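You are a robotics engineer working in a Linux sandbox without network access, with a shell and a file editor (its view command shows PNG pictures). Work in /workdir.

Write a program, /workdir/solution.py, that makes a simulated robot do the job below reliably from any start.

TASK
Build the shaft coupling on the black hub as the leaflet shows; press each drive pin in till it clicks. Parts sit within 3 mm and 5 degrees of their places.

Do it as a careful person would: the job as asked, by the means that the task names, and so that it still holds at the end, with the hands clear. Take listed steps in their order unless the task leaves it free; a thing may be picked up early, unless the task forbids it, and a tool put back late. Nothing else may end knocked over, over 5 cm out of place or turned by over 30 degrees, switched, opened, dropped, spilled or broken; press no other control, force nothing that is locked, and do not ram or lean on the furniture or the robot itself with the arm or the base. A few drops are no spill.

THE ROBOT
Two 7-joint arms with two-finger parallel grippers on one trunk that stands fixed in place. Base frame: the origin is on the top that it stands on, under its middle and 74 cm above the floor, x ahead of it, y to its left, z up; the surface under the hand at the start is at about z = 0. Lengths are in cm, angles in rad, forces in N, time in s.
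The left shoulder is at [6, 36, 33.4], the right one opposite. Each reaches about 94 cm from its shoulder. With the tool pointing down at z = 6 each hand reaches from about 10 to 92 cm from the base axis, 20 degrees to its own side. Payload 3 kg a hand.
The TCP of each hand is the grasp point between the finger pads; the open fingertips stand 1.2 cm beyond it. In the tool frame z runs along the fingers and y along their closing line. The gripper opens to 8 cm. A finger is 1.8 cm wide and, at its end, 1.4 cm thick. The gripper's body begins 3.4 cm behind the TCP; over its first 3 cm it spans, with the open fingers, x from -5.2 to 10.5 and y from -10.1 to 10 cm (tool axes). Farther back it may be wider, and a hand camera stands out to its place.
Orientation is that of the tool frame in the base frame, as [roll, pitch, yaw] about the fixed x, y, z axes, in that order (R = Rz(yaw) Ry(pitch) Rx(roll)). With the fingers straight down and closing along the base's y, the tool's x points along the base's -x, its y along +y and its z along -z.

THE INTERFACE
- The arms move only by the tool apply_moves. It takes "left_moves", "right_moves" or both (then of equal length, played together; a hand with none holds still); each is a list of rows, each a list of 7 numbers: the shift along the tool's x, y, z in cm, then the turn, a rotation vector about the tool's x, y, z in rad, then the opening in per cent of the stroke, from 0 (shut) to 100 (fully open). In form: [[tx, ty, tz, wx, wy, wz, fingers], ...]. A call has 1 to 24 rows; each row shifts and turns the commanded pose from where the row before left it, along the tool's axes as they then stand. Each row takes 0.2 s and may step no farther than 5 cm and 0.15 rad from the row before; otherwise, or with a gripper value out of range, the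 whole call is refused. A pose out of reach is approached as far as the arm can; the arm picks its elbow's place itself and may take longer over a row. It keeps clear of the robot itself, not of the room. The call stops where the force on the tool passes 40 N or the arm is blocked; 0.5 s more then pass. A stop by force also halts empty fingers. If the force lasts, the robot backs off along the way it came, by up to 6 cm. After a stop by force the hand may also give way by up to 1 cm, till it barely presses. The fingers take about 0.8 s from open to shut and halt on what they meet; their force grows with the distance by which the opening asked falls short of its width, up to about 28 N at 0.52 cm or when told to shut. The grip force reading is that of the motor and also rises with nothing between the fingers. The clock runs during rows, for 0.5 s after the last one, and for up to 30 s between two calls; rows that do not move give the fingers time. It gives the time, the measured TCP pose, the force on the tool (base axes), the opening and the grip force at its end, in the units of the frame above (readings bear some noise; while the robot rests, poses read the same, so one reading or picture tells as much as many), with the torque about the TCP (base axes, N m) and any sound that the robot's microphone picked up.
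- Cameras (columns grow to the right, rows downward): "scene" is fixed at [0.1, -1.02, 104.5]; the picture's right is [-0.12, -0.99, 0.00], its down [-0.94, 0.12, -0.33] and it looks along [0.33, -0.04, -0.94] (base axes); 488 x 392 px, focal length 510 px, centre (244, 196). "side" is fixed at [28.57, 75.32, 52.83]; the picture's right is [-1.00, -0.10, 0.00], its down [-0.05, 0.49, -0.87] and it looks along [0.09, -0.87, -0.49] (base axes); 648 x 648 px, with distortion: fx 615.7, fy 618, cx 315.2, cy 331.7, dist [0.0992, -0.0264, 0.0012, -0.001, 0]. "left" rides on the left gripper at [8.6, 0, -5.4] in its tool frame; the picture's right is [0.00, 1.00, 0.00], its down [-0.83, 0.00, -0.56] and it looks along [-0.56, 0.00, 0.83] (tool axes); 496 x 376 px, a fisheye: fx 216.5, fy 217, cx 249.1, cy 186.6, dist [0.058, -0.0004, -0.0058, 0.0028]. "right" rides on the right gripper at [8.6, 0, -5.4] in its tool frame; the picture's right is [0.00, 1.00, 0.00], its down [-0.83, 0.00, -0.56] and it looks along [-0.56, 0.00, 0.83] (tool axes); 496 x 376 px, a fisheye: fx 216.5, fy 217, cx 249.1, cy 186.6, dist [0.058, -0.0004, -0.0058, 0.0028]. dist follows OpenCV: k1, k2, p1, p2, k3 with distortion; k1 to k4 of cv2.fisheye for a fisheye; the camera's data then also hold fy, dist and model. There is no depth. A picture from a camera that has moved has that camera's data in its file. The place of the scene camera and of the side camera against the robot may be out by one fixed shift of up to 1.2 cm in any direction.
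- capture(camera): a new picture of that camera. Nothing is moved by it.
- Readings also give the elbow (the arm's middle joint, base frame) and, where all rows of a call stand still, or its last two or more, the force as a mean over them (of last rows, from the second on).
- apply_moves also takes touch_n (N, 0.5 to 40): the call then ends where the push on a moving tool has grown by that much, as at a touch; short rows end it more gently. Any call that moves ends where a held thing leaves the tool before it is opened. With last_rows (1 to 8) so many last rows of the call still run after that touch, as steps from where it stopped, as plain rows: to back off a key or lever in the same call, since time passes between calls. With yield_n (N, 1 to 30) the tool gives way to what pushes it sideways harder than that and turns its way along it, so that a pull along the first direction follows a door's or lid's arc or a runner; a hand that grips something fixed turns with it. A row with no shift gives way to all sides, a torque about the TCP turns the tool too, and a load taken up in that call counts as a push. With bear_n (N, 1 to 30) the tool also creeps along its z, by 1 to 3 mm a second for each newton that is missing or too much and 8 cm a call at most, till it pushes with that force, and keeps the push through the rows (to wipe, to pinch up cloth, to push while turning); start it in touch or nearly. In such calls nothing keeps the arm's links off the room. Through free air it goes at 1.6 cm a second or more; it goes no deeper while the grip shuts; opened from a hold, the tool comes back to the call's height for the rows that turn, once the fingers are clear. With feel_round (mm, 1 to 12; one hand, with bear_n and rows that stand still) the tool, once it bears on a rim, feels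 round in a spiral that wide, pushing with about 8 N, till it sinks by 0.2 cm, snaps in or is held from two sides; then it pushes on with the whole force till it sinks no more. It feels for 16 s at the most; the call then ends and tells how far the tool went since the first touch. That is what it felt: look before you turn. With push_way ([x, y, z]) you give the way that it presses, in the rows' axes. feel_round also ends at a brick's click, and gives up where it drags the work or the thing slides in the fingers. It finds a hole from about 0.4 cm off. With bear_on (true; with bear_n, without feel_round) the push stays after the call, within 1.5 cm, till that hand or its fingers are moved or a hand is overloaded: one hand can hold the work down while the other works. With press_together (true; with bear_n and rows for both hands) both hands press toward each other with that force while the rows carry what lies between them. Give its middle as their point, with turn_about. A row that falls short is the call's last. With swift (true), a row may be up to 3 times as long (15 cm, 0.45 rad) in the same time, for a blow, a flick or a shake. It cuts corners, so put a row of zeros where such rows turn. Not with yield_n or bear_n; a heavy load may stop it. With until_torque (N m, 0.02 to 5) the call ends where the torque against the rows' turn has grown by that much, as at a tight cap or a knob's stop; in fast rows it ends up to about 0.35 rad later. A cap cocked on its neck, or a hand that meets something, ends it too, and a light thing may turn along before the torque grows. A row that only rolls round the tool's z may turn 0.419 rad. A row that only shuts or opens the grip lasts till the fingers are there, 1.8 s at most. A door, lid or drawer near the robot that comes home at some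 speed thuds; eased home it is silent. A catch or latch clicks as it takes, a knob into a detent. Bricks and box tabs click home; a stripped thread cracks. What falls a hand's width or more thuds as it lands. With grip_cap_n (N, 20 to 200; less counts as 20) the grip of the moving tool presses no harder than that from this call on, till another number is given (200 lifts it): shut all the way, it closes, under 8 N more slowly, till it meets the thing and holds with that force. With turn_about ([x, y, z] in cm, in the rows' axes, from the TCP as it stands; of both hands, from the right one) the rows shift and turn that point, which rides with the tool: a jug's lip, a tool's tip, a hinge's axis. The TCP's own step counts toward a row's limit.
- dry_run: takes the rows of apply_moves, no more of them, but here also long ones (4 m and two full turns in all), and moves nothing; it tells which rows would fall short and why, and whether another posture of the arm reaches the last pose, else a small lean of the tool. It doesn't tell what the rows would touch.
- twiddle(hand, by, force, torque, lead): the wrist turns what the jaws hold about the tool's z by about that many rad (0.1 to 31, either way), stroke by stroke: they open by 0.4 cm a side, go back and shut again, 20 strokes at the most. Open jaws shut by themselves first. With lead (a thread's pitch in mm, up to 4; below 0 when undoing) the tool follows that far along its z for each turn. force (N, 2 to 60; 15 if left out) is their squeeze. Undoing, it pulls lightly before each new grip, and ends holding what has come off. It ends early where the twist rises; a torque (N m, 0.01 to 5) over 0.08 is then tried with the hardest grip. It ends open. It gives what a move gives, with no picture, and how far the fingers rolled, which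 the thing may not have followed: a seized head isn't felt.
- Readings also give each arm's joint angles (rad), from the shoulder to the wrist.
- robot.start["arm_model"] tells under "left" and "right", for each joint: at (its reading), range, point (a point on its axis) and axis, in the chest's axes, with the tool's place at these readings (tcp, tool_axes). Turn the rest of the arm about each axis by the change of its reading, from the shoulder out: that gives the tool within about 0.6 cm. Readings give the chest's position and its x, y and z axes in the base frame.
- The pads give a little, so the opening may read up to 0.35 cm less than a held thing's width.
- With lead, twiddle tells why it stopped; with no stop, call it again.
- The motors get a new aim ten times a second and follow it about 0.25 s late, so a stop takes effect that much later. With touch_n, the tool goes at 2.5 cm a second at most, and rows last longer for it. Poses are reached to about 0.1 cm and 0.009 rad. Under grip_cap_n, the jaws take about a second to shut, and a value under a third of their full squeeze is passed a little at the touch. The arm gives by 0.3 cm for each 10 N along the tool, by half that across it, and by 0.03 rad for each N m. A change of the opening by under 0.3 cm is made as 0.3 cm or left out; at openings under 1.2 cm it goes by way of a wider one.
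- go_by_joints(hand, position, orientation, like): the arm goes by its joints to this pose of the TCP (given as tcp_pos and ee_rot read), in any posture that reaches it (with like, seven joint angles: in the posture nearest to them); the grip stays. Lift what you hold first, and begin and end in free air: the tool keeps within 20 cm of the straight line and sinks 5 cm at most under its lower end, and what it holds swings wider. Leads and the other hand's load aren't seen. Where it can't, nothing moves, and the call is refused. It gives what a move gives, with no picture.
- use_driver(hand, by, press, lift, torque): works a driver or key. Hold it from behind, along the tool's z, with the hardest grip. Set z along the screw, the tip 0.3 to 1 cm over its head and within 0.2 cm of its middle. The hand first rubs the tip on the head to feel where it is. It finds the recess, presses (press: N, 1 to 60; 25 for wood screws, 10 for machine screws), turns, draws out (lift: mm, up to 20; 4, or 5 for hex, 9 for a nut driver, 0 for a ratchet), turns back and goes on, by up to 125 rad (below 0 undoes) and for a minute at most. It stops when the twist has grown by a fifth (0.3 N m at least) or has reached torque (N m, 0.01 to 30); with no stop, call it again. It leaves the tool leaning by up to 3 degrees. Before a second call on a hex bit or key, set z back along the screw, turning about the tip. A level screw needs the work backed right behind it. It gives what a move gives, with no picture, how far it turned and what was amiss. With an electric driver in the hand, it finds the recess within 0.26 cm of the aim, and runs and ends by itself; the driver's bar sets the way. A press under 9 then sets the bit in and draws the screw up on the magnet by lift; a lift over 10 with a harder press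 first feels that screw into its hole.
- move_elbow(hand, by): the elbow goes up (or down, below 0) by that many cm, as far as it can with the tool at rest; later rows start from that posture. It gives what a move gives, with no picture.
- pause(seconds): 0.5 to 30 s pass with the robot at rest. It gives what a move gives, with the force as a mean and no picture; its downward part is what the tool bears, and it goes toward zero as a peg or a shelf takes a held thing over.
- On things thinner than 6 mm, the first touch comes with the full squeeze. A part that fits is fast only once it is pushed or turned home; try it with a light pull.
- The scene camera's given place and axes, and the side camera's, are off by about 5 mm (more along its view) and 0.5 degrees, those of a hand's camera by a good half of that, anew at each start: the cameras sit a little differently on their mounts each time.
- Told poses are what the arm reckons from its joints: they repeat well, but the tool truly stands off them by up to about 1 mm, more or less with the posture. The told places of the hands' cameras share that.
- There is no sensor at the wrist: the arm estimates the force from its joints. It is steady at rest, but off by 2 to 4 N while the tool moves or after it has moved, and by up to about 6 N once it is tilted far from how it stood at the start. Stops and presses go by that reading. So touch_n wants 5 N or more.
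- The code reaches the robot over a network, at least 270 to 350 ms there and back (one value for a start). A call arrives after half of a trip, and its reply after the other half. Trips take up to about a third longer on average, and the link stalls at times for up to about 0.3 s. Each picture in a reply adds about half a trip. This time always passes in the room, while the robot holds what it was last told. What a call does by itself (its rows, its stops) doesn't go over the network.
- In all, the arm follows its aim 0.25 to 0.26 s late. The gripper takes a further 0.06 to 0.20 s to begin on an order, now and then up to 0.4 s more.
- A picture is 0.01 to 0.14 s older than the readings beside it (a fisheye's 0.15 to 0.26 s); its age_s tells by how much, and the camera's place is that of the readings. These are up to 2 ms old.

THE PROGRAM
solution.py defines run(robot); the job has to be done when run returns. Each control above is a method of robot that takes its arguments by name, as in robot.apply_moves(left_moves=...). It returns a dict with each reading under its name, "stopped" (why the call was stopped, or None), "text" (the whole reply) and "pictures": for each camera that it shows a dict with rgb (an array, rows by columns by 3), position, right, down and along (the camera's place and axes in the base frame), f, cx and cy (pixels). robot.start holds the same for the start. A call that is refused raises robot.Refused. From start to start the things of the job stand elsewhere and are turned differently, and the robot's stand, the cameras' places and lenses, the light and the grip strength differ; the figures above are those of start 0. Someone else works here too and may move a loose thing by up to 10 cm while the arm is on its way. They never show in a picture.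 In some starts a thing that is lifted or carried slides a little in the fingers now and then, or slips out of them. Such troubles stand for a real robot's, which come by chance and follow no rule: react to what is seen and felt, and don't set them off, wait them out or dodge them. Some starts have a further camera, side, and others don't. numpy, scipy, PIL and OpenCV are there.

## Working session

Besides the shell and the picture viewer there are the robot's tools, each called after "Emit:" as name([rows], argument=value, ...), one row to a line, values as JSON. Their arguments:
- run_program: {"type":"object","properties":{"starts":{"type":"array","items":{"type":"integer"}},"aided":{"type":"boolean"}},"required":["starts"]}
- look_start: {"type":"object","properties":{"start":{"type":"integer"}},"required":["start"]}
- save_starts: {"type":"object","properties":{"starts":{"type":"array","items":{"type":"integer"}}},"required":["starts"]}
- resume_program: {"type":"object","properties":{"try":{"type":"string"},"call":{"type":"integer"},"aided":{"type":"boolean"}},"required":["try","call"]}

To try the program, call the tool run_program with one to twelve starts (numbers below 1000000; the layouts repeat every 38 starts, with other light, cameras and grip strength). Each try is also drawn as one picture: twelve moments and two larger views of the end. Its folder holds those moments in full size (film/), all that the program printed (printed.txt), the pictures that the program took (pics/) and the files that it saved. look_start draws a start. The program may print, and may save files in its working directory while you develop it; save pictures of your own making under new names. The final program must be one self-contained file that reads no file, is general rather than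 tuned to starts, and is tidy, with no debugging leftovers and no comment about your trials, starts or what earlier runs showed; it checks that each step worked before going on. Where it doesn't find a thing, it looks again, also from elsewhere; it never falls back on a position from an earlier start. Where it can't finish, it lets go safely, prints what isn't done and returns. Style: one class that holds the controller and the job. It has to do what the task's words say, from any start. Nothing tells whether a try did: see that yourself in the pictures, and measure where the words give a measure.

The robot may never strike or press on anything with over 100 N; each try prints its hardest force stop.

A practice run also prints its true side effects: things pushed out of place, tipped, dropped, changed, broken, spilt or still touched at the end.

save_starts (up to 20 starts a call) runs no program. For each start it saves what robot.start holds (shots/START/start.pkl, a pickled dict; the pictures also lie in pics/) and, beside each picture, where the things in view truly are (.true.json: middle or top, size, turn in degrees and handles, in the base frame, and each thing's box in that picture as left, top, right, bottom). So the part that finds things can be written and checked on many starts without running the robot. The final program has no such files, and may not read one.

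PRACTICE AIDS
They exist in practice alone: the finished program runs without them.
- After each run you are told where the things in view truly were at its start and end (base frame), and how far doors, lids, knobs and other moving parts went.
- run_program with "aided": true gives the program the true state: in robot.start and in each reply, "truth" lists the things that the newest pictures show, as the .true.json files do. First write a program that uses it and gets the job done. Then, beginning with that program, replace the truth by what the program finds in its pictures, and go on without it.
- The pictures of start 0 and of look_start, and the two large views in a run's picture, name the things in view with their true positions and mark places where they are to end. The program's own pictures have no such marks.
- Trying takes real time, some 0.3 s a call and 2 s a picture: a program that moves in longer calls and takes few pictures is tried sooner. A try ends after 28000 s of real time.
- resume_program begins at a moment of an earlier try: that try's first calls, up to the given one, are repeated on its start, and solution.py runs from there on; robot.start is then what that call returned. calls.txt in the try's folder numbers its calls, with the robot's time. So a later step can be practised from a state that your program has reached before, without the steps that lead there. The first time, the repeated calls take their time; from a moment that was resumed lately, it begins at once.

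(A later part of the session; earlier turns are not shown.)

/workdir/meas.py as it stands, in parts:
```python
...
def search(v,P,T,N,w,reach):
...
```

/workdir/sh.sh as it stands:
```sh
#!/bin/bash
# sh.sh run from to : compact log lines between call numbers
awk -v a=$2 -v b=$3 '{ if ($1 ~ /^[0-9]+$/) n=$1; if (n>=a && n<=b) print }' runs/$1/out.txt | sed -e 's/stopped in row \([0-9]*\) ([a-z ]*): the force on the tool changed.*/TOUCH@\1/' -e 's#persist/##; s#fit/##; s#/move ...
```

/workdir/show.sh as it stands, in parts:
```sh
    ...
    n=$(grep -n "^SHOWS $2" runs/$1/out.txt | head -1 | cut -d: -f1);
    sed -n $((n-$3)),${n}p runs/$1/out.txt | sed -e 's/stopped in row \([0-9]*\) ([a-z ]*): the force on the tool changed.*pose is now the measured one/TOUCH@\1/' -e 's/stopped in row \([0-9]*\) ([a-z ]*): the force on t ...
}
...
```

View /workdir/v/a.png

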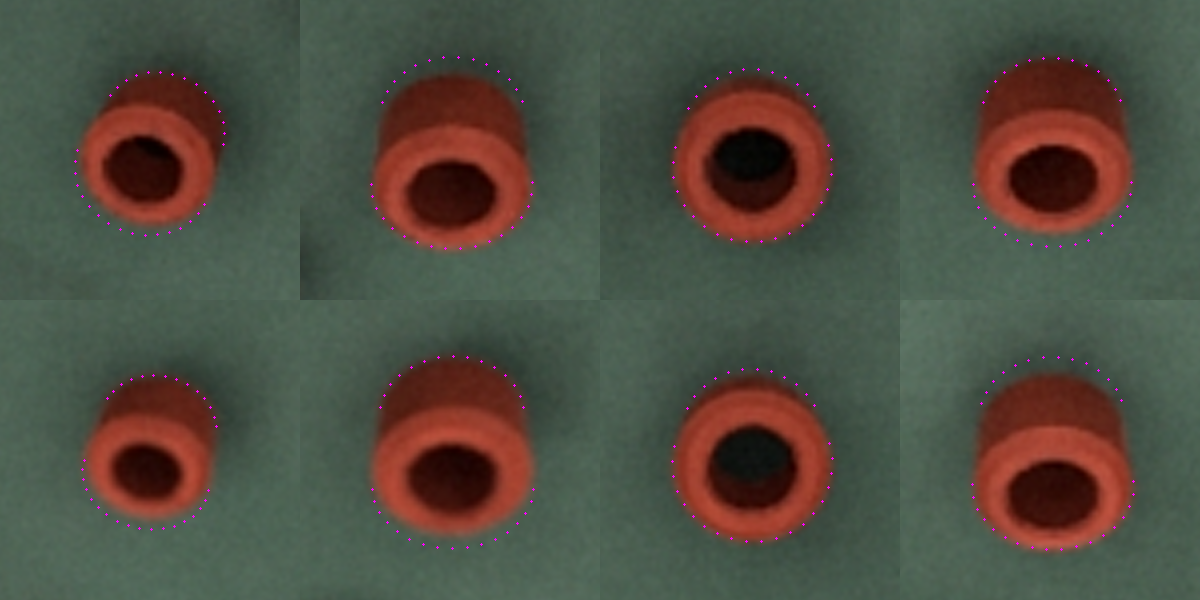

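```bash
cd /workdir; for s in 3 4 6; do grep -n "TROUBLE" runs/017_start$s/out.txt | grep -v cover | head -4 | while IFS=: read n rest; do echo "== $s"; sed -n $((n-4)),${n}p runs/017_start$s/out.txt | grep -v PIC | sed -e 's#persist/##; s#fit/##; s#/move##; s#look_at_hub/look_at#hub#; s#travel/follow#go#; s#set_fingers#f#; s#, #,#g; s/the commanded pose is now the measured one//' | cut -c1-250; done; done
```

```text
== 3
212 442.1 pick/grip/close_on/f l [48.96,39.05,1.45] F [-0.9,0.9,1.8] w 1.26 39.8 
213 443.7 pick/withdraw l [48.89,38.99,10.5] F [1.2,0.6,-1.5] w 1.26 40.0 
214 445.0 hand_over/go l [48.91,39.02,16.49] F [0.4,0.0,0.0] w 1.26 40.2 [-0.1 -0.   0.   2.6  0.   0.6 -2. ] 
215 446.6 hand_over/go l [53.33,26.7,17.17] F [1.0,-2.7,0.6] w 0.0 31.2 [ 0.   0.1  0.1  2.4  0.1  0.6 -1.7] heard: thud stopped (left hand): the held thing left the tool;  
TROUBLE the pin slipped out of the left hand
== 3
668 1383.2 pick/look_at/go l [40.01,18.01,30.03] F [-1.0,-0.2,2.0] w 1.8 0.0 [ 0.5 -0.5 -0.   2.6 -0.   1.   0.5] 
669 1386.6 pick/look_at/go l [31.22,-35.81,21.34] F [-0.2,-0.6,2.3] w 1.8 0.1 [ 1.4  0.8 -0.2  1.1  0.2  1.2  1.7] 
TROUBLE the left arm finds no way to [ 29. -37.   9.]
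== 3
TROUBLE the left arm finds no way to [ 29. -37.   9.]
671 1390.1 pick/look_at/go l [31.26,-35.9,21.36] F [0.3,-0.2,2.5] w 1.8 0.2 [ 1.4  0.8 -0.2  1.1  0.2  1.2  1.7] 
TROUBLE the left arm finds no way to [ 29. -37.   9.]
== 3
745 1563.1 pick/look_at/go l [30.93,-35.26,35.34] F [1.5,-0.7,0.6] w 5.54 0.1 [ 1.5  0.8 -0.6  0.9  0.4  1.5  1.9] 
   REFUSED pick/look_at/go left [ 30.9 -35.3  21.4] [ 1.62  0.89 -0.62  1.18  0.5   1.23  1.78] it found no way there; nothing moved
746 1566.2 pick/look_at/go l [30.93,-35.26,21.45] F [0.4,-0.5,1.1] w 5.54 0.1 
TROUBLE the left arm finds no way to [ 30. -37.   9.]
== 4
143 326.6 pick/grip/lower l [38.78,34.3,1.78] F [-0.6,0.7,2.0] w 2.92 0.0 
144 327.8 pick/grip/lower l [38.73,34.32,1.26] F [0.4,-0.5,1.2] w 2.92 0.0 
145 329.5 pick/grip/close_on/f l [38.74,34.31,1.27] F [1.0,-1.2,1.4] w 1.27 33.8 
146 331.3 pick/withdraw l [38.7,34.23,10.5] F [1.3,0.3,-1.8] w 0.0 25.6 stopped in row 4 (left hand): the held thing left the tool;  
TROUBLE the pin slipped out of the left hand
== 4
151 342.4 pick/grip/lower l [43.84,39.09,1.83] F [0.5,0.6,1.0] w 2.89 0.1 
152 343.6 pick/grip/lower l [43.8,39.09,1.34] F [-0.5,-0.8,1.5] w 2.89 0.0 
153 345.3 pick/grip/close_on/f l [43.8,39.09,1.35] F [-0.5,-0.7,1.7] w 0.0 27.2 
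154 347.1 pick/grip/close_on/release/f l [43.8,39.09,1.34] F [-0.5,-0.8,1.5] w 2.4 0.0 
TROUBLE the left hand has not got hold of the pin
== 4
217 488.8 pick/grip/lower r [43.75,-4.63,1.56] F [0.3,0.5,0.0] w 2.86 0.1 
218 490.4 pick/grip/close_on/f r [43.75,-4.62,1.59] F [0.4,0.6,0.3] w 1.27 34.0 
219 492.1 pick/withdraw r [43.72,-4.63,10.57] F [0.2,0.5,-1.7] w 1.27 33.6 
220 494.1 hand_over/go r [43.37,8.38,15.1] F [1.3,0.8,-1.7] w 0.0 26.4 [ 0.8  0.3  0.1  2.3  0.1  0.4 -0.4] heard: thud stopped (right hand): the held thing left the tool;  
TROUBLE the pin slipped out of the right hand
== 6
   REFUSED set_aside/put_down/look_at/go/follow left [ 22.3 -16.   23.2] [ 1.57  0.1  -0.23  2.25 -0.53  0.77 -1.42] it found no way there; nothing moved
368 829.2 set_aside/put_down/look_at/go/follow/follow l [30.68,-8.18,25.54] F [-0.6,-2.7,-2.5] w 2.26 42.1 [ 1.1 -0.   0.   2.3 -0.4  0.8 -0.9] <collar [-0.7  -0.    1.01] 24>
   REFUSED set_aside/put_down/look_at/go/follow/follow left [ 22.3 -16.   23.2] [ 1.57  0.1  -0.23  2.25 -0.53  0.77 -1.42] it found no way there; nothing moved
369 831.8 set_aside/put_down/look_at/go/follow/follow l [22.7,-15.67,23.34] F [0.7,-1.0,-1.7] w 2.26 41.5 left hand out of reach,approached as far as the arm can: row 7 (row 7: the arm would meet the other arm; short by 0.5 cm and 0.035 rad) <collar 
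TROUBLE the left arm falls short of its goal
== 6
446 973.0 pick/grip/lower l [22.06,-11.12,2.44] F [1.0,0.5,-0.3] w 4.13 0.0 
447 974.5 pick/grip/lower l [22.05,-11.13,1.92] F [0.2,1.5,-1.8] w 4.13 0.0 
448 975.9 pick/grip/close_on/f l [22.06,-11.13,1.93] F [0.2,1.5,-1.8] w 2.73 0.1 
449 977.6 pick/grip/close_on/f l [22.06,-11.12,1.94] F [0.3,1.3,-1.7] w 2.2 8.5 stopped in row 2 (left hand): the held thing left the tool;  
TROUBLE the None slipped out of the left hand
== 6
479 1031.4 pick/grip/lower l [30.24,-24.04,2.43] F [0.2,-2.4,-0.5] w 4.13 0.1 
480 1032.8 pick/grip/lower l [30.23,-24.05,1.96] F [0.3,-1.9,-0.9] w 4.13 0.0 
481 1034.3 pick/grip/close_on/f l [30.23,-24.05,1.97] F [0.2,-1.8,-0.9] w 2.73 0.2 
482 1036.3 pick/grip/close_on/f l [30.23,-24.05,1.94] F [0.7,-1.6,0.0] w 2.08 0.5 stopped in row 2 (left hand): the held thing left the tool;  
TROUBLE the None slipped out of the left hand
== 6
495 1066.0 set_aside/pick/grip/lower l [11.07,-6.72,2.4] F [0.1,-1.4,-0.1] w 4.06 0.1 
496 1067.5 set_aside/pick/grip/lower l [10.99,-6.61,1.91] F [1.2,-2.3,-1.0] w 4.06 0.0 
497 1069.1 set_aside/pick/grip/close_on/f l [10.95,-6.62,1.91] F [1.0,-2.4,-1.3] w 2.76 0.0 
498 1071.1 set_aside/pick/grip/close_on/f l [10.95,-6.62,1.9] F [1.1,-2.5,-1.4] w 1.85 30.0 stopped in row 2 (left hand): the held thing left the tool;  
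TROUBLE the None slipped out of the left hand
```

```bash
cd /workdir; ./sh.sh 017_start6 449 456 170 | grep -v PIC; echo; ./sh.sh 017_start6 482 486 170| grep -v PIC; echo;  ./sh.sh 017_start6 498 503 170| grep -v PIC; echo; for s in 0 3 4 6 7 9; do grep "close_on/set_fingers" runs/017_start$s/out.txt | awk '{for(i=1;i<=NF;i++) if($i=="w"){w=$(i+1);f=$(i+2)} if (w>1.6 && w<2.55 && f<20 && f>0.3) printf "%s/%s ",w,f}'; echo; done
```

```text
449 977.6 pick/grip/close_on/f l [22.06,-11.12,1.94] F [0.3,1.3,-1.7] w 2.2 8.5 stopped in row 2 (left hand): the held thing left the tool; the commanded pose is now the 
TROUBLE the None slipped out of the left hand
450 979.1 clear_hands/release/f l [22.06,-11.12,1.93] F [0.3,1.3,-1.7] w 3.35 0.0 
451 980.8 clear_hands/withdraw l [22.05,-11.08,10.57] F [0.0,-2.6,-1.5] w 3.35 0.1 
452 985.8 pick/look_at/go l [16.87,-11.13,10.6] F [2.8,-3.4,-1.0] w 3.35 0.0 [ 1.2  0.2  0.1  2.5 -0.1  0.5 -1.7] 
454 987.8 pick/go l [21.83,-11.11,7.52] F [0.2,-2.6,-1.0] w 3.35 0.0 [ 1.2  0.3  0.   2.4  0.   0.4 -1.9] 
     m buffer 1 [ 21.85 -11.14] 0.0 rise -0.0 fit 0.48 ('err',[-0.15,-0.04])
     m buffer 2 [ 21.8  -11.14] 0.0 rise -0.45 fit 0.71 ('err',[-0.2,-0.04])
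456 991.5 pick/grip/lower l [21.82,-11.15,2.49] F [-0.6,-2.5,2.6] w 4.06 0.0 

482 1036.3 pick/grip/close_on/f l [30.23,-24.05,1.94] F [0.7,-1.6,0.0] w 2.08 0.5 stopped in row 2 (left hand): the held thing left the tool; the commanded pose is now th
TROUBLE the None slipped out of the left hand
483 1037.9 clear_hands/withdraw l [30.19,-24.04,10.5] F [0.2,-1.7,-3.0] w 2.25 7.8 
484 1039.5 pick/look_at/go l [26.53,-20.3,10.7] F [1.5,-3.3,-3.3] w 2.25 7.7 [ 1.1  0.5  0.1  2.  -0.1  0.6 -2.6] 
486 1042.0 clear_hands/release/f l [26.54,-20.32,10.68] F [1.4,-3.3,-3.3] w 3.45 0.1 

498 1071.1 set_aside/pick/grip/close_on/f l [10.95,-6.62,1.9] F [1.1,-2.5,-1.4] w 1.85 30.0 stopped in row 2 (left hand): the held thing left the tool; the commanded pose
TROUBLE the None slipped out of the left hand
499 1072.8 clear_hands/release/f l [10.95,-6.62,1.9] F [1.0,-2.5,-1.4] w 3.04 0.2 
500 1074.4 clear_hands/withdraw l [12.56,-8.19,10.52] F [-0.8,-2.7,-2.1] w 3.04 0.1 
501 1080.9 set_aside/pick/look_at/go l [18.06,-6.17,10.53] F [0.2,0.6,-0.5] w 3.04 0.0 [1.2 0.2 0.  2.5 0.4 0.6 0.9] 
503 1083.1 set_aside/pick/go l [11.83,-6.25,7.36] F [0.5,-2.1,-2.6] w 3.04 0.0 [1.4 0.2 0.1 2.6 0.6 0.4 0.9] 

2.29/8.7 2.27/7.7 2.27/9.0 2.27/8.7 2.27/7.0 2.31/9.1 2.27/8.1 2.25/7.9 
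2.28/9.2 2.28/7.4 2.28/6.7 2.28/8.4 2.28/8.6 2.28/7.1 2.31/8.3 
2.24/10.4 2.24/8.4 2.24/8.3 2.24/10.3 2.24/10.4 2.24/10.3 
2.24/9.6 2.24/10.1 2.2/8.5 2.24/11.1 2.08/0.5 2.24/10.9 2.26/11.9 2.24/11.0 2.17/4.4 2.24/9.8 2.24/9.9 
2.28/8.2 2.28/7.7 2.25/7.5 2.28/8.8 2.28/8.0 2.28/8.9 
2.31/7.2 2.31/7.1 2.31/7.3 2.3/8.2 2.33/7.7 2.33/7.2 2.34/6.5 2.3/7.4 2.33/6.9 2.31/6.1 
```

```bash
cd /workdir; cat > t.py <<'E'
import re,sys,glob,numpy as np
for f in sorted(glob.glob(f'runs/{sys.argv[1]}_start*/out.txt')):
    seq=[]; 
    for t in open(f):
        m=re.search(r'<(.*?) \[(.*?)\] (\d+)>',t)
        if m and 'thread' not in t and 'lower' not in t and 'hand_over' not in t: seq.append((int(t.split()[0]),m.group(1),np.array(m.group(2).split(),float),int(m.group(3)),t.split()[2][-30:]))
        elif 'close_on' in t or 'release' in t:
            for a,b in zip(seq,seq[1:]):
                if np.linalg.norm(a[2]-b[2])>.2 or (abs(a[3]-b[3])>4 and 'put_down' not in b[4] and 'follow' not in b[4]): print(f[5:16],a,b)
            seq=[]
E
python3 t.py 017 | cut -c1-250 | head -20; cp t.py slides.py
cat > t.py <<'E'
from off import *
import re
# rise statistics
d=collections.defaultdict(list)
for f in glob.glob('runs/017_start*/out.txt'):
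    for t in open(f):
        m=re.match(r'\s+m (\w+) (\d) .*rise (\S+) fit (\S+)',t)
        if m and (m.group(2)=='2' or m.group(1)=='hub'): d[m.group(1)].append((float(m.group(3)),float(m.group(4))))
for k,v in d.items(): v=np.array(v); print(k,len(v),'rise',np.percentile(v[:,0],[5,25,50,75,95]),'fit',np.percentile(v[:,1],[0,5,50,95]))
E
python3 t.py
```

```text
hub 322 rise [-0.4   -0.138 -0.05   0.01   0.299] fit [0.44 0.54 0.73 0.94]
spacer 6 rise [-0.04   0.022  0.03   0.037  0.062] fit [0.82  0.825 0.85  0.877]
pin 53 rise [-0.068  0.04   0.12   0.17   0.266] fit [0.58  0.626 0.7   0.76 ]
collar 40 rise [-0.171 -0.08  -0.02   0.022  0.08 ] fit [0.61 0.63 0.73 0.82]
buffer 49 rise [-0.546 -0.39  -0.34  -0.29  -0.2  ] fit [0.47  0.498 0.65  0.81 ]
cover 68 rise [-0.208 -0.09  -0.06   0.02   0.08 ] fit [0.55  0.57  0.655 0.74 ]
```

```bash
cd /workdir; ls; wc -l src/*; cat build.sh; cat src/a_head.py
```

```text
base.py
base2.py
build.sh
cam.py
core.py
e1.py
ed.py
exp.py
exp_build.py
fix3.npy
k0.py
kin.py
meas.py
off.py
pics
probe.pkl
proxy.py
runs
sh.sh
shots
show.sh
slides.py
solution.py
src
src_v1
st.py
start0
t.py
t2.py
tools.py
v
  169 src/a_head.py
  151 src/a_vision.py
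  251 src/b_motion.py
  190 src/c_see.py
   98 src/d_survey.py
   96 src/e_plan.py
  179 src/f_handle.py
  101 src/g_job.py
 1235 total
#!/bin/bash
# build.sh [extra files]: assemble solution.py from src/
cd /workdir
python3 - "$@" <<'PY'
import sys,glob
head=open('src/a_head.py').read(); i=head.index('\n\nclass CouplingBuilder')
s=head[:i]+open('src/a_vision.py').read()+head[i:]+''.join(open(f).read() for f in sorted(glob.glob('src/[b-y]_*.py')))
open('core.py','w').write(s)
for f in sys.argv[1:]: s+=open(f).read()
if len(sys.argv)>1: open('solution.py','w').write(s)
PY
"""Builds the pin-and-buffer shaft coupling on the black hub. Lengths in cm, angles in rad.

The hand cameras find the parts. Rings are picked from above and threaded under force guard. A pin lies
flat, so one hand picks it up and gives it to the other, which takes its thick end and presses it home.
"""
from itertools import product
from types import SimpleNamespace as Record

import cv2
import numpy as np
from scipy.optimize import least_squares
from scipy.spatial.transform import Rotation

OTHER = {"left": "right", "right": "left"}
UP = np.array([0.0, 0.0, 1.0])
SIXTH = np.pi / 3
AZIMUTHS = np.arange(24) * np.pi / 12

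# The arm: upper arm, forearm and wrist-to-TCP offsets, each in its own link's axes.
UPPER_ARM, FOREARM, HAND = np.array([[8.25, 0, 31.6], [-8.25, 0, 38.4], [-8.8, 0, 20.7]])
LENS = np.array([8.6, 0, -5.4])
STROKE, TIP = 8.0, 1.2
SELF_GUARD = 10.3  # the robot keeps its hands this far from a shoulder's axis

# The parts. The "cover" is the silver driven hub. `seat` is the height of a part's underside once it is
# fitted, `grip` that of the TCP over the underside, and `width` what the jaws close on.
FACE, BOLT_RADIUS, PIN_TOP = 3.8, 4.66, 6.85
PIN_SHANK, PIN_THIN, SPIGOT_TOP, BOSS_TOP, COVER_HOLE = 3.0, 0.5, 5.4, 4.6, 1.39
PARTS = {
    "hub": Record(radius=6.8, height=FACE, grip=5.45, width=2.4),
    "spacer": Record(radius=2.3, bore=1.22, height=0.9, seat=FACE, grip=1.4, width=4.6),
    "pin": Record(radius=0.7, height=4.5, seat=PIN_TOP - 4.5, grip=4.3, width=1.4),
    "collar": Record(radius=1.2, bore=0.74, height=0.8, seat=FACE, grip=1.4, width=2.4),
    "buffer": Record(radius=1.3, bore=0.73, height=2.0, seat=FACE + 0.8, grip=2.0, width=2.6),
    "cover": Record(radius=6.8, height=1.75, seat=FACE + 0.9, grip=3.6, width=4.5),
}
PIN = PARTS["pin"]
HOLES, CENTRE = range(6), 6
STEPS = [("spacer", CENTRE), *product(("pin", "collar", "buffer"), HOLES), ("cover", CENTRE)]
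FREE_HEIGHT = 10.5
TILTS = (0.0, 0.25, -0.25, 0.5, -0.45, 0.65, -0.6, 0.8, 0.88, 0.95)
RACK_TOP, LEAFLET_TOP, LEAFLET_LEAN = 2.0, 27.0, 0.5
TABLE = Record(near=-5.0, far=79.0, side=62.0)
SURVEY = [(45, -14), (58, -40), (30, -42), (20, -14), (20, 14), (45, 14), (58, 40), (30, 42)]
SEARCH = [(x, y * side) for side in (-1, 1) for x, y in ((34, 8), (14, 8), (2, 18), (24, 26), (44, 28), (66, 34),
                                                          (66, 52), (44, 52), (22, 54))]


def turn_y(a):
    c, s, o = np.cos(a), np.sin(a), np.zeros_like(a)
    return np.stack([c, o, s, o, o + 1, o, -s, o, c], -1).reshape(np.shape(a) + (3, 3))


def turn_z(a):
    c, s, o = np.cos(a), np.sin(a), np.zeros_like(a)
    return np.stack([c, -s, o, s, c, o, o, o, o + 1], -1).reshape(np.shape(a) + (3, 3))


def wrap(a, period=2 * np.pi):
    return (a + period / 2) % period - period / 2


def heading(a):
    return np.stack([np.cos(a), np.sin(a), np.zeros_like(a)], -1)


def at(xy, z=0.0):
    return np.array([xy[0], xy[1], z], float)


def apart(a, b):
    return float(np.hypot(a[0] - b[0], a[1] - b[1]))


def changed(record, **changes):
    return Record(**{**vars(record), **changes})


def downward(azimuth, tilt=0.0):
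    """Tool axes with the fingers down and the camera toward azimuth; tilt raises the camera."""
    return turn_z(azimuth) @ np.diag([1.0, -1.0, -1.0]) @ turn_y(tilt)


def azimuth_of(axes):
    return float(np.arctan2(axes[0, 1], -axes[1, 1]))


def way_out(axes):
    """The way in which a hand leaves the table: back along its fingers and upward."""
    return (UP - axes[:, 2]) / np.linalg.norm(UP - axes[:, 2])


def circle(centre, radius, count=32):
    outward = heading(np.arange(count) * 2 * np.pi / count)
    return centre + radius * outward, outward


def block(xy, top, radius=0.0, half=(0.0, 0.0), yaw=0.0, bottom=-9.0, lean=0.0):
    """An obstacle: an upright box with rounded corners, leaning along its own x."""
    return [xy[0], xy[1], yaw, half[0], half[1], radius, bottom, top, lean]


def gaps(balls, blocks):
    """For each set of balls (..., n, 4), the least distance to any of the blocks."""
    least = np.full(balls.shape[:-2], 99.0)
    low, high = balls[..., :3].reshape(-1, 3).min(0) - 12, balls[..., :3].reshape(-1, 3).max(0) + 12
    for x, y, yaw, hx, hy, radius, bottom, top, lean in blocks:
        span = np.hypot(hx, hy) + radius + abs(lean) * top
        if not (low[0] - span < x < high[0] + span and low[1] - span < y < high[1] + span and low[2] < top):
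            continue
        dx, dy, z = balls[..., 0] - x, balls[..., 1] - y, balls[..., 2]
        u = (np.abs(dx * np.cos(yaw) + dy * np.sin(yaw) - lean * z) - hx) / np.hypot(1, lean)
        v = np.abs(dy * np.cos(yaw) - dx * np.sin(yaw)) - hy
        side = np.hypot(np.maximum(u, 0), np.maximum(v, 0)) + np.minimum(np.maximum(u, v), 0) - radius
        over = np.maximum(z - top, bottom - z)
        gap = np.hypot(np.maximum(side, 0), np.maximum(over, 0)) + np.minimum(np.maximum(side, over), 0)
        least = np.minimum(least, (gap - balls[..., 3]).min(-1))
    return least


def placed(balls, position, axes):
    """Tool-frame balls (n, 4) in the base frame, for one pose or a stack of poses."""
    centres = np.asarray(position)[..., None, :] + balls[:, :3] @ np.swapaxes(axes, -1, -2)
    return np.concatenate([centres, np.broadcast_to(balls[:, 3:], centres.shape[:-1] + (1,))], -1)


def finger_balls(opening, sides=(-1, 1)):
    return np.array([[x, side * (opening / 2 + share * min(2.65, 1.4 + 0.35 * (TIP - z))), z, 0.0]
                     for z in (TIP, 0.5, -0.3, -1.2, -2.3, -3.4) for x in (-0.9, 0, 0.9)
                     for share in (0, 0.33, 0.67, 1) for side in sides])


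def load_balls(load):
    """Points on the outside of a held part, in the tool frame."""
    part = PARTS[load.kind]
    points = np.concatenate([circle(z * UP, part.radius, 8 + 4 * int(part.radius))[0] for z in (0, part.height)])
    return placed(np.c_[points, np.zeros(len(points))], load.base, load.axes)


TOP = block((0, 0), 0, half=(200, 200), bottom=-99)
BODY = np.array([[x, y, z, 1.0] for x, z in ((-1.3, -4.4), (1.3, -4.4), (-2.2, -7), (2.2, -7), (-2.2, -9), (2.2, -9))
                 for y in np.linspace(-9.3, 9.3, 13)]
                + [[-4.7, y, z, 0.6] for y in (-1.5, 0, 1.5) for z in (-4.9, -6.3, -7.7, -9)]
                + [[8.4, y, -6.9, 2.1] for y in (-0.8, 0.8)]
                + [[6, 0, -9, 2], [0, 0, -13, 5.5], [0, 0, -18, 5.5], [0, 0, -24, 5.5]])


class CouplingBuilder:
    """Drives the robot and does the job. A step that fails raises RuntimeError."""

    def __init__(self, robot):
        self.robot = robot
        self.reading = robot.start
        self.clicked = False
        self.arms = {}
        for hand in OTHER:
            model = robot.start["arm_model"][hand]
            way = np.sign(model["axis"][0][2])
            low, high = np.array(model["range"]).T
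            self.arms[hand] = Record(
                shoulder=np.array(model["point"][0]) + robot.start["chest position"], low=low, high=high,
                signs=np.array([way, 1, way, 1, way, 1, way]), aim=self.pose(hand), opening=STROKE, load=None,
                parked=False, bad_poses=[], lens_fix=np.zeros(6), table_colour=np.array([80.0, 98.0, 83.0]))
            self.arms[hand].resting = self.arm_blocks(hand, self.easiest(hand, *self.rest_pose(hand))[0])
        self.parts = []
        self.hub = None
        self.stacks = [[] for _ in range(CENTRE + 1)]
        self.rack = []
        self.leaflet = block((70, 0), LEAFLET_TOP, half=(20, TABLE.side))
```

```bash
cd /workdir; cat src/f_handle.py src/g_job.py
```

```text
    # ------------------------------------------------------------------ handling

    def lower(self, hand, position, slow_for, axes=None, force=10.0, step=0.18):
        """Along the fingers to a position under force guard, slowly at the end; tells whether it got there untouched."""
        axes = self.arms[hand].aim[1] if axes is None else axes
        return (self.move(hand, position - slow_for * axes[:, 2], axes, step=0.5, touch_n=10.0)
                and self.move(hand, position, step=step, touch_n=force))

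    def close_on(self, hand, kind, width):
        """Grips a part, a rubber buffer only so hard that it stays round."""
        if kind == "buffer":
            self.set_fingers(hand, width + 0.15, rest=1)
        held = self.set_fingers(hand, width - 0.5 if kind == "buffer" else 0, rest=1)
        if abs(held - width + 0.15) > 0.3 or self.reading[hand + "_grip_force"] < 3:
            self.release(hand, width + 1.0)
            raise RuntimeError(f"the {hand} hand has not got hold of the {kind}")

    def release(self, hand, opening):
        self.arms[hand].load = None
        self.set_fingers(hand, opening, rest=2)

    def grip(self, part, grasp):
        """From above a part down around it and shut."""
        hand = grasp.hand
        position, axes = self.grasp_pose(part, grasp)
        position += np.clip(part.rise, -0.05, 0.15) * UP
        self.arms[hand].opening = grasp.opening
        if not self.lower(hand, position, 0.5, axes=axes, step=0.25) and self.pose(hand)[0][2] > position[2] + 0.3:
            raise RuntimeError(f"the fingers met something beside the {part.kind}")
        self.close_on(hand, part.kind, grasp.width)

    def pick(self, part, grasp):
        """Checks from two places that a part lies still, grips it and lifts it. False if it lay otherwise."""
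        hand, yaw, tilt = grasp.hand, part.yaw, max(grasp.tilt, 0)
        first = self.look_at([hand], at(part.xy, 0.8), 13 + 2 * PARTS[part.kind].radius + 6 * tilt, tilt, yaw + grasp.turn)
        self.note(first)
        if (not any(part is known for known in self.parts) or abs(wrap(part.yaw - yaw)) > 1
                or np.isinf(self.grasp_costs(hand, part, [grasp])[0])):
            return False
        position, axes = self.grasp_pose(part, grasp)
        self.travel(hand, position - 5.5 * axes[:, 2], axes)
        if grasp.tilt > -0.3:
            second = self.look(hand)
            again = self.measure([second], part)
            if again.fit < 0.3 or apart(again.xy, part.xy) > 0.4:
                self.note(second)
                return False
            vars(part).update(vars(self.measure([first, second], part)))
        self.grip(part, grasp)
        position, axes = self.pose(hand)
        base, turned = at(part.xy, part.rise), turn_z(part.yaw)
        base -= axes[:, 1] * (axes[:, 1] @ (base - position))
        if part.kind == "pin":
            base, turned = base + turned @ [PIN.height / 2, 0, PIN.radius], turned @ turn_y(-np.pi / 2)
        self.arms[hand].load = Record(kind=part.kind, base=axes.T @ (base - position), axes=axes.T @ turned, grasp=grasp)
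        self.parts = [known for known in self.parts if known is not part]
        self.withdraw(hand)
        return True

    def put_down(self, hand, wanted=lambda part: True, keep_out=()):
        """Lays what a hand holds on a free spot, if possible one that is as wanted."""
        load = self.arms[hand].load
        grasp = changed(load.grasp, opening=load.grasp.width + 1.0)
        for attempt in range(3):
            part = Record(kind=load.kind, range=99.0)
            choice = None
            for xy in self.free_spots(part, keep_out)[:60:3]:
                turns = AZIMUTHS[::2]
                laid = [changed(part, xy=xy, yaw=yaw) for yaw in turns]
                positions, axes = map(np.array, zip(*(self.grasp_pose(p, grasp) for p in laid)))
                costs = self.costs(hand, positions, axes, finger_balls(grasp.opening), self.obstacles())
                options = [laid[k] for k in np.argsort(costs) if np.isfinite(costs[k])]
                good = next((p for p in options if wanted(p)), None)
                choice = good or choice or next(iter(options), None)
                if good:
                    break
            if choice is None:
                break
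            self.note(self.look_at([hand], at(choice.xy), 18, 0.6 * grasp.tilt, choice.yaw + grasp.turn))
            if np.isfinite(self.grasp_costs(hand, choice, [grasp])[0]) and gaps(
                    np.r_[choice.xy, 0.5, self.span(choice)][None], self.obstacles()) > 1.0:
                position, axes = self.grasp_pose(choice, grasp)
                self.travel(hand, position - 6 * axes[:, 2], axes)
                self.lower(hand, position - 0.05 * UP, 1.2, force=7.0)
                self.release(hand, grasp.opening)
                self.withdraw(hand)
                self.parts.append(choice)
                return
        raise RuntimeError(f"there is no free spot for the {load.kind}")

    def hand_over(self, giver):
        """The other hand takes the pin by its thick end, so that it points along the fingers."""
        taker = OTHER[giver]
        side = np.sign(self.arms[giver].shoulder[1])
        position, axes = at((42, -15 * side), 18), downward(side * (np.pi / 2 + 0.1), -0.35)
        load = self.arms[giver].load
        taking = axes @ np.array([[0, 0, 1], [0, -1, 0], [1, 0, 0]])
        thick_end = position + axes @ (load.base - [PIN.height, 0, 0])
        grip = thick_end + (PIN.height - PIN.grip) * taking[:, 2]
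        self.travel(giver, position, axes)
        self.travel(taker, grip - 7 * taking[:, 2], taking, alone=False)
        try:
            self.arms[taker].opening = PIN.width + 1.5
            if not self.move(taker, grip, step=0.45, touch_n=10.0):
                raise RuntimeError("the taking hand bumped against the pin")
            self.close_on(taker, "pin", PIN.width)
            self.release(giver, PIN.width + 1.5)
            slanted = Record(hand=taker, turn=0.0, tilt=1.0, width=PIN.width, offset=np.array([-1.4, 0, 2.8]))
            self.arms[taker].load = Record(kind="pin", base=PIN.grip * UP, axes=downward(0.0), grasp=slanted)
        finally:
            leaving = giver if self.arms[taker].load else taker
            self.move(leaving, self.arms[leaving].aim[0] - 9 * self.arms[leaving].aim[1][:, 2], step=2.5)
        return taker

    def thread(self, hand, kind, home):
        """Brings a held part down into its place, feeling for the way in; tells how far it stays short of home."""
        def short():
            return self.pose(hand)[0][2] - home[2]

        entry = {"spacer": SPIGOT_TOP, "pin": FACE}.get(kind, PIN_TOP) - PARTS[kind].seat
        if kind == "pin":
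            self.lower(hand, home + 0.6 * UP, entry, force=8.0)
        else:
            self.lower(hand, home - 0.2 * UP, entry + 0.9, force=12.0)
        self.robot.note("SHORT", kind, self.clicked, np.round(self.pose(hand)[0] - home, 2))
        if short() > entry - 0.7:
            self.move(hand, rest=4, bear_n=12.0, feel_round=4.0)
        if short() > entry - 0.5:
            raise RuntimeError(f"the {kind} does not find its way in")
        if kind == "pin" and not self.clicked:
            self.move(hand, at(self.arms[hand].aim[0], home[2] - 0.9), step=0.13, touch_n=28.0)
        elif kind != "pin" and short() > 0.2:
            self.move(hand, at(self.arms[hand].aim[0], home[2] - 0.5), step=0.18, touch_n=18.0)
        return short()

    def press(self, hand, kind, index):
        """Presses a part on the hub down with the fingertips; tells how far it then stands proud."""
        shape = PARTS[kind]
        height = BOSS_TOP if kind == "cover" else shape.height
        top = at(self.site(index), self.hub.rise + shape.seat + height + TIP)
        self.withdraw(hand, max(FREE_HEIGHT, top[2] + 2.5))
        self.set_fingers(hand, {"pin": 0, "cover": 1.5}.get(kind) if kind in ("pin", "cover") else 2 * shape.bore + 0.35)
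        self.lower(hand, top - 1.2 * UP, 2.6, force=32.0 if kind == "pin" else 15.0, step=0.13)
        proud = self.pose(hand)[0][2] - top[2]
        self.robot.note("PRESS", kind, index, self.clicked, round(proud, 2))
        return proud

    def seat(self, hand, index):
        """Puts what a hand holds in its place on the hub and makes sure by touch and sight that it is home."""
        load = self.arms[hand].load
        kind, shape = load.kind, PARTS[load.kind]
        turns = np.arange(6) * SIXTH + load.grasp.turn if kind == "cover" else AZIMUTHS
        cost, azimuth = self.best_seat(hand, kind, index, turns)
        if np.isinf(cost):
            raise RuntimeError(f"the {hand} hand cannot reach the {kind}'s place")
        turn = azimuth - self.hub.yaw
        view = self.look_at_hub(hand, azimuth, *((17, 0.0, 0.0) if kind == "cover" else ()))
        if kind != "pin":
            shift, twist, fit = self.measure_load(view)
            self.robot.note("INHAND", kind, np.round(load.base, 2), np.round(load.axes @ shift, 2), round(twist, 3), round(fit, 2))
            if kind == "cover":
                load.base, turn = load.base + load.axes @ shift, turn - twist
        axes = downward(self.hub.yaw + turn)
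        home = at(self.site(index), shape.seat + self.hub.rise) - axes @ load.base
        self.travel(hand, home + (PIN_TOP + 1.5 - shape.seat) * UP, axes)
        self.clicked = False
        short = self.thread(hand, kind, home)
        self.release(hand, shape.width + 0.6)
        self.stacks[index].append(kind)
        for _ in range(2):
            if not (self.clicked if kind == "pin" else short < 0.2):
                short = self.press(hand, kind, index)
        self.withdraw(hand, FREE_HEIGHT + 3 * (kind == "cover"))
        if kind == "cover":
            view = self.look_at([hand], at(self.hub.xy, FACE), 18, azimuth=azimuth)
        else:
            view = self.look_at_hub(hand, azimuth)
        self.robot.note("SHOWS", kind, index, self.clicked, round(short, 2), [round(float(self.shows_fitted(view, kind, i)), 1) for i in range(7) if (kind, i) in STEPS], self.robot.fitted(kind, self.site(index)))

    # ------------------------------------------------------------------ the job

    def loose(self, kind):
        """The loose parts of a kind, those near the hub first; searches the table if none is known."""
        def known():
            return sorted((part for part in self.parts if part.kind == kind), key=lambda part: apart(part.xy, self.hub.xy))

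        for spots, height in ((SURVEY, 40), (SEARCH, 32)):
            if not known():
                self.sweep(spots, height, known)
        if not known():
            raise RuntimeError(f"no {kind} is to be seen")
        return known()

    def set_aside(self, parts, wanted=lambda part: True, keep_out=()):
        """One try at laying the first of the parts that a hand can get at on a free spot."""
        for part in parts:
            grasp = self.any_grasp(part)
            if grasp:
                if self.pick(part, grasp):
                    self.put_down(grasp.hand, wanted, keep_out)
                return
        raise RuntimeError(f"no hand can get at the {parts[0].kind}")

    def place_hub(self):
        """One try at bringing the hub where the hands reach all of it; tells whether it is there."""
        goal = self.hub_place()
        if apart(goal, self.hub.xy) < 1:
            return True
        way = [block(xy, FACE, PARTS["hub"].radius + 1.5) for xy in np.linspace(self.hub.xy, goal, 5)]
        in_the_way = [part for part in self.parts if gaps(np.r_[part.xy, 1, self.span(part)][None], way) < 0]
        if in_the_way:
            self.set_aside(in_the_way, keep_out=[block(goal, FACE, 11)] + way)
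            return False
        grasp = self.any_grasp(self.hub, self.obstacles(self.hub) + self.part_blocks(self.hub)[:1])
        if not grasp:
            return True
        hand = grasp.hand
        self.look_at_hub(hand, self.hub.yaw + grasp.turn, tilt=grasp.tilt)
        position, axes = self.grasp_pose(self.hub, grasp)
        self.travel(hand, position - 5.5 * axes[:, 2], axes)
        self.grip(self.hub, grasp)
        position, by = self.arms[hand].aim[0], at(goal - self.hub.xy)
        try:
            for waypoint in (position + 0.6 * UP, position + 0.6 * UP + by, position + by):
                self.move(hand, waypoint, step=0.4)
        finally:
            self.hub.xy = self.hub.xy + (self.pose(hand)[0] - position)[:2]
            self.release(hand, grasp.opening)
        self.withdraw(hand)
        for hand in OTHER:
            self.calibrate(hand)
        return False

    def fit(self, kind, index):
        """One try at fitting a part; tells whether it is fitted. A part that lies badly is only laid better."""
        seat_costs = {hand: self.best_seat(hand, kind, index)[0] for hand in OTHER}
        parts = self.loose(kind)
        for part in parts:
            grasp = self.direct_grasp(part, seat_costs)
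            if grasp:
                if self.pick(part, grasp):
                    self.seat(self.hand_over(grasp.hand) if kind == "pin" else grasp.hand, index)
                return kind in self.stacks[index]
        self.set_aside(parts, lambda laid: self.direct_grasp(laid, seat_costs))
        return False

    def clear_hands(self):
        """Brings both hands into free air, empty."""
        for hand, arm in self.arms.items():
            if not arm.load and self.reading[hand + "_grip_force"] > 3 and self.reading[hand + "_width"] > 0.3:
                self.release(hand, self.reading[hand + "_width"] + 1.2)
            self.withdraw(hand)
        for hand, arm in self.arms.items():
            if arm.load:
                self.put_down(hand)

    def persist(self, step, *arguments):
        """Tries a step till it tells that it is done."""
        for arm in self.arms.values():
            arm.bad_poses = []
        for _ in range(12):
            try:
                self.clear_hands()
                if step(*arguments):
                    return
            except RuntimeError as trouble:
                print(trouble)
                self.robot.note("TROUBLE", trouble)
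        raise RuntimeError("gave up after twelve tries")

    def build(self):
        if not self.hub:
            self.survey()
        self.persist(self.place_hub)
        for kind, index in STEPS:
            if kind not in self.stacks[index]:
                self.persist(self.fit, kind, index)
        for hand in OTHER:
            self.park(hand)
```

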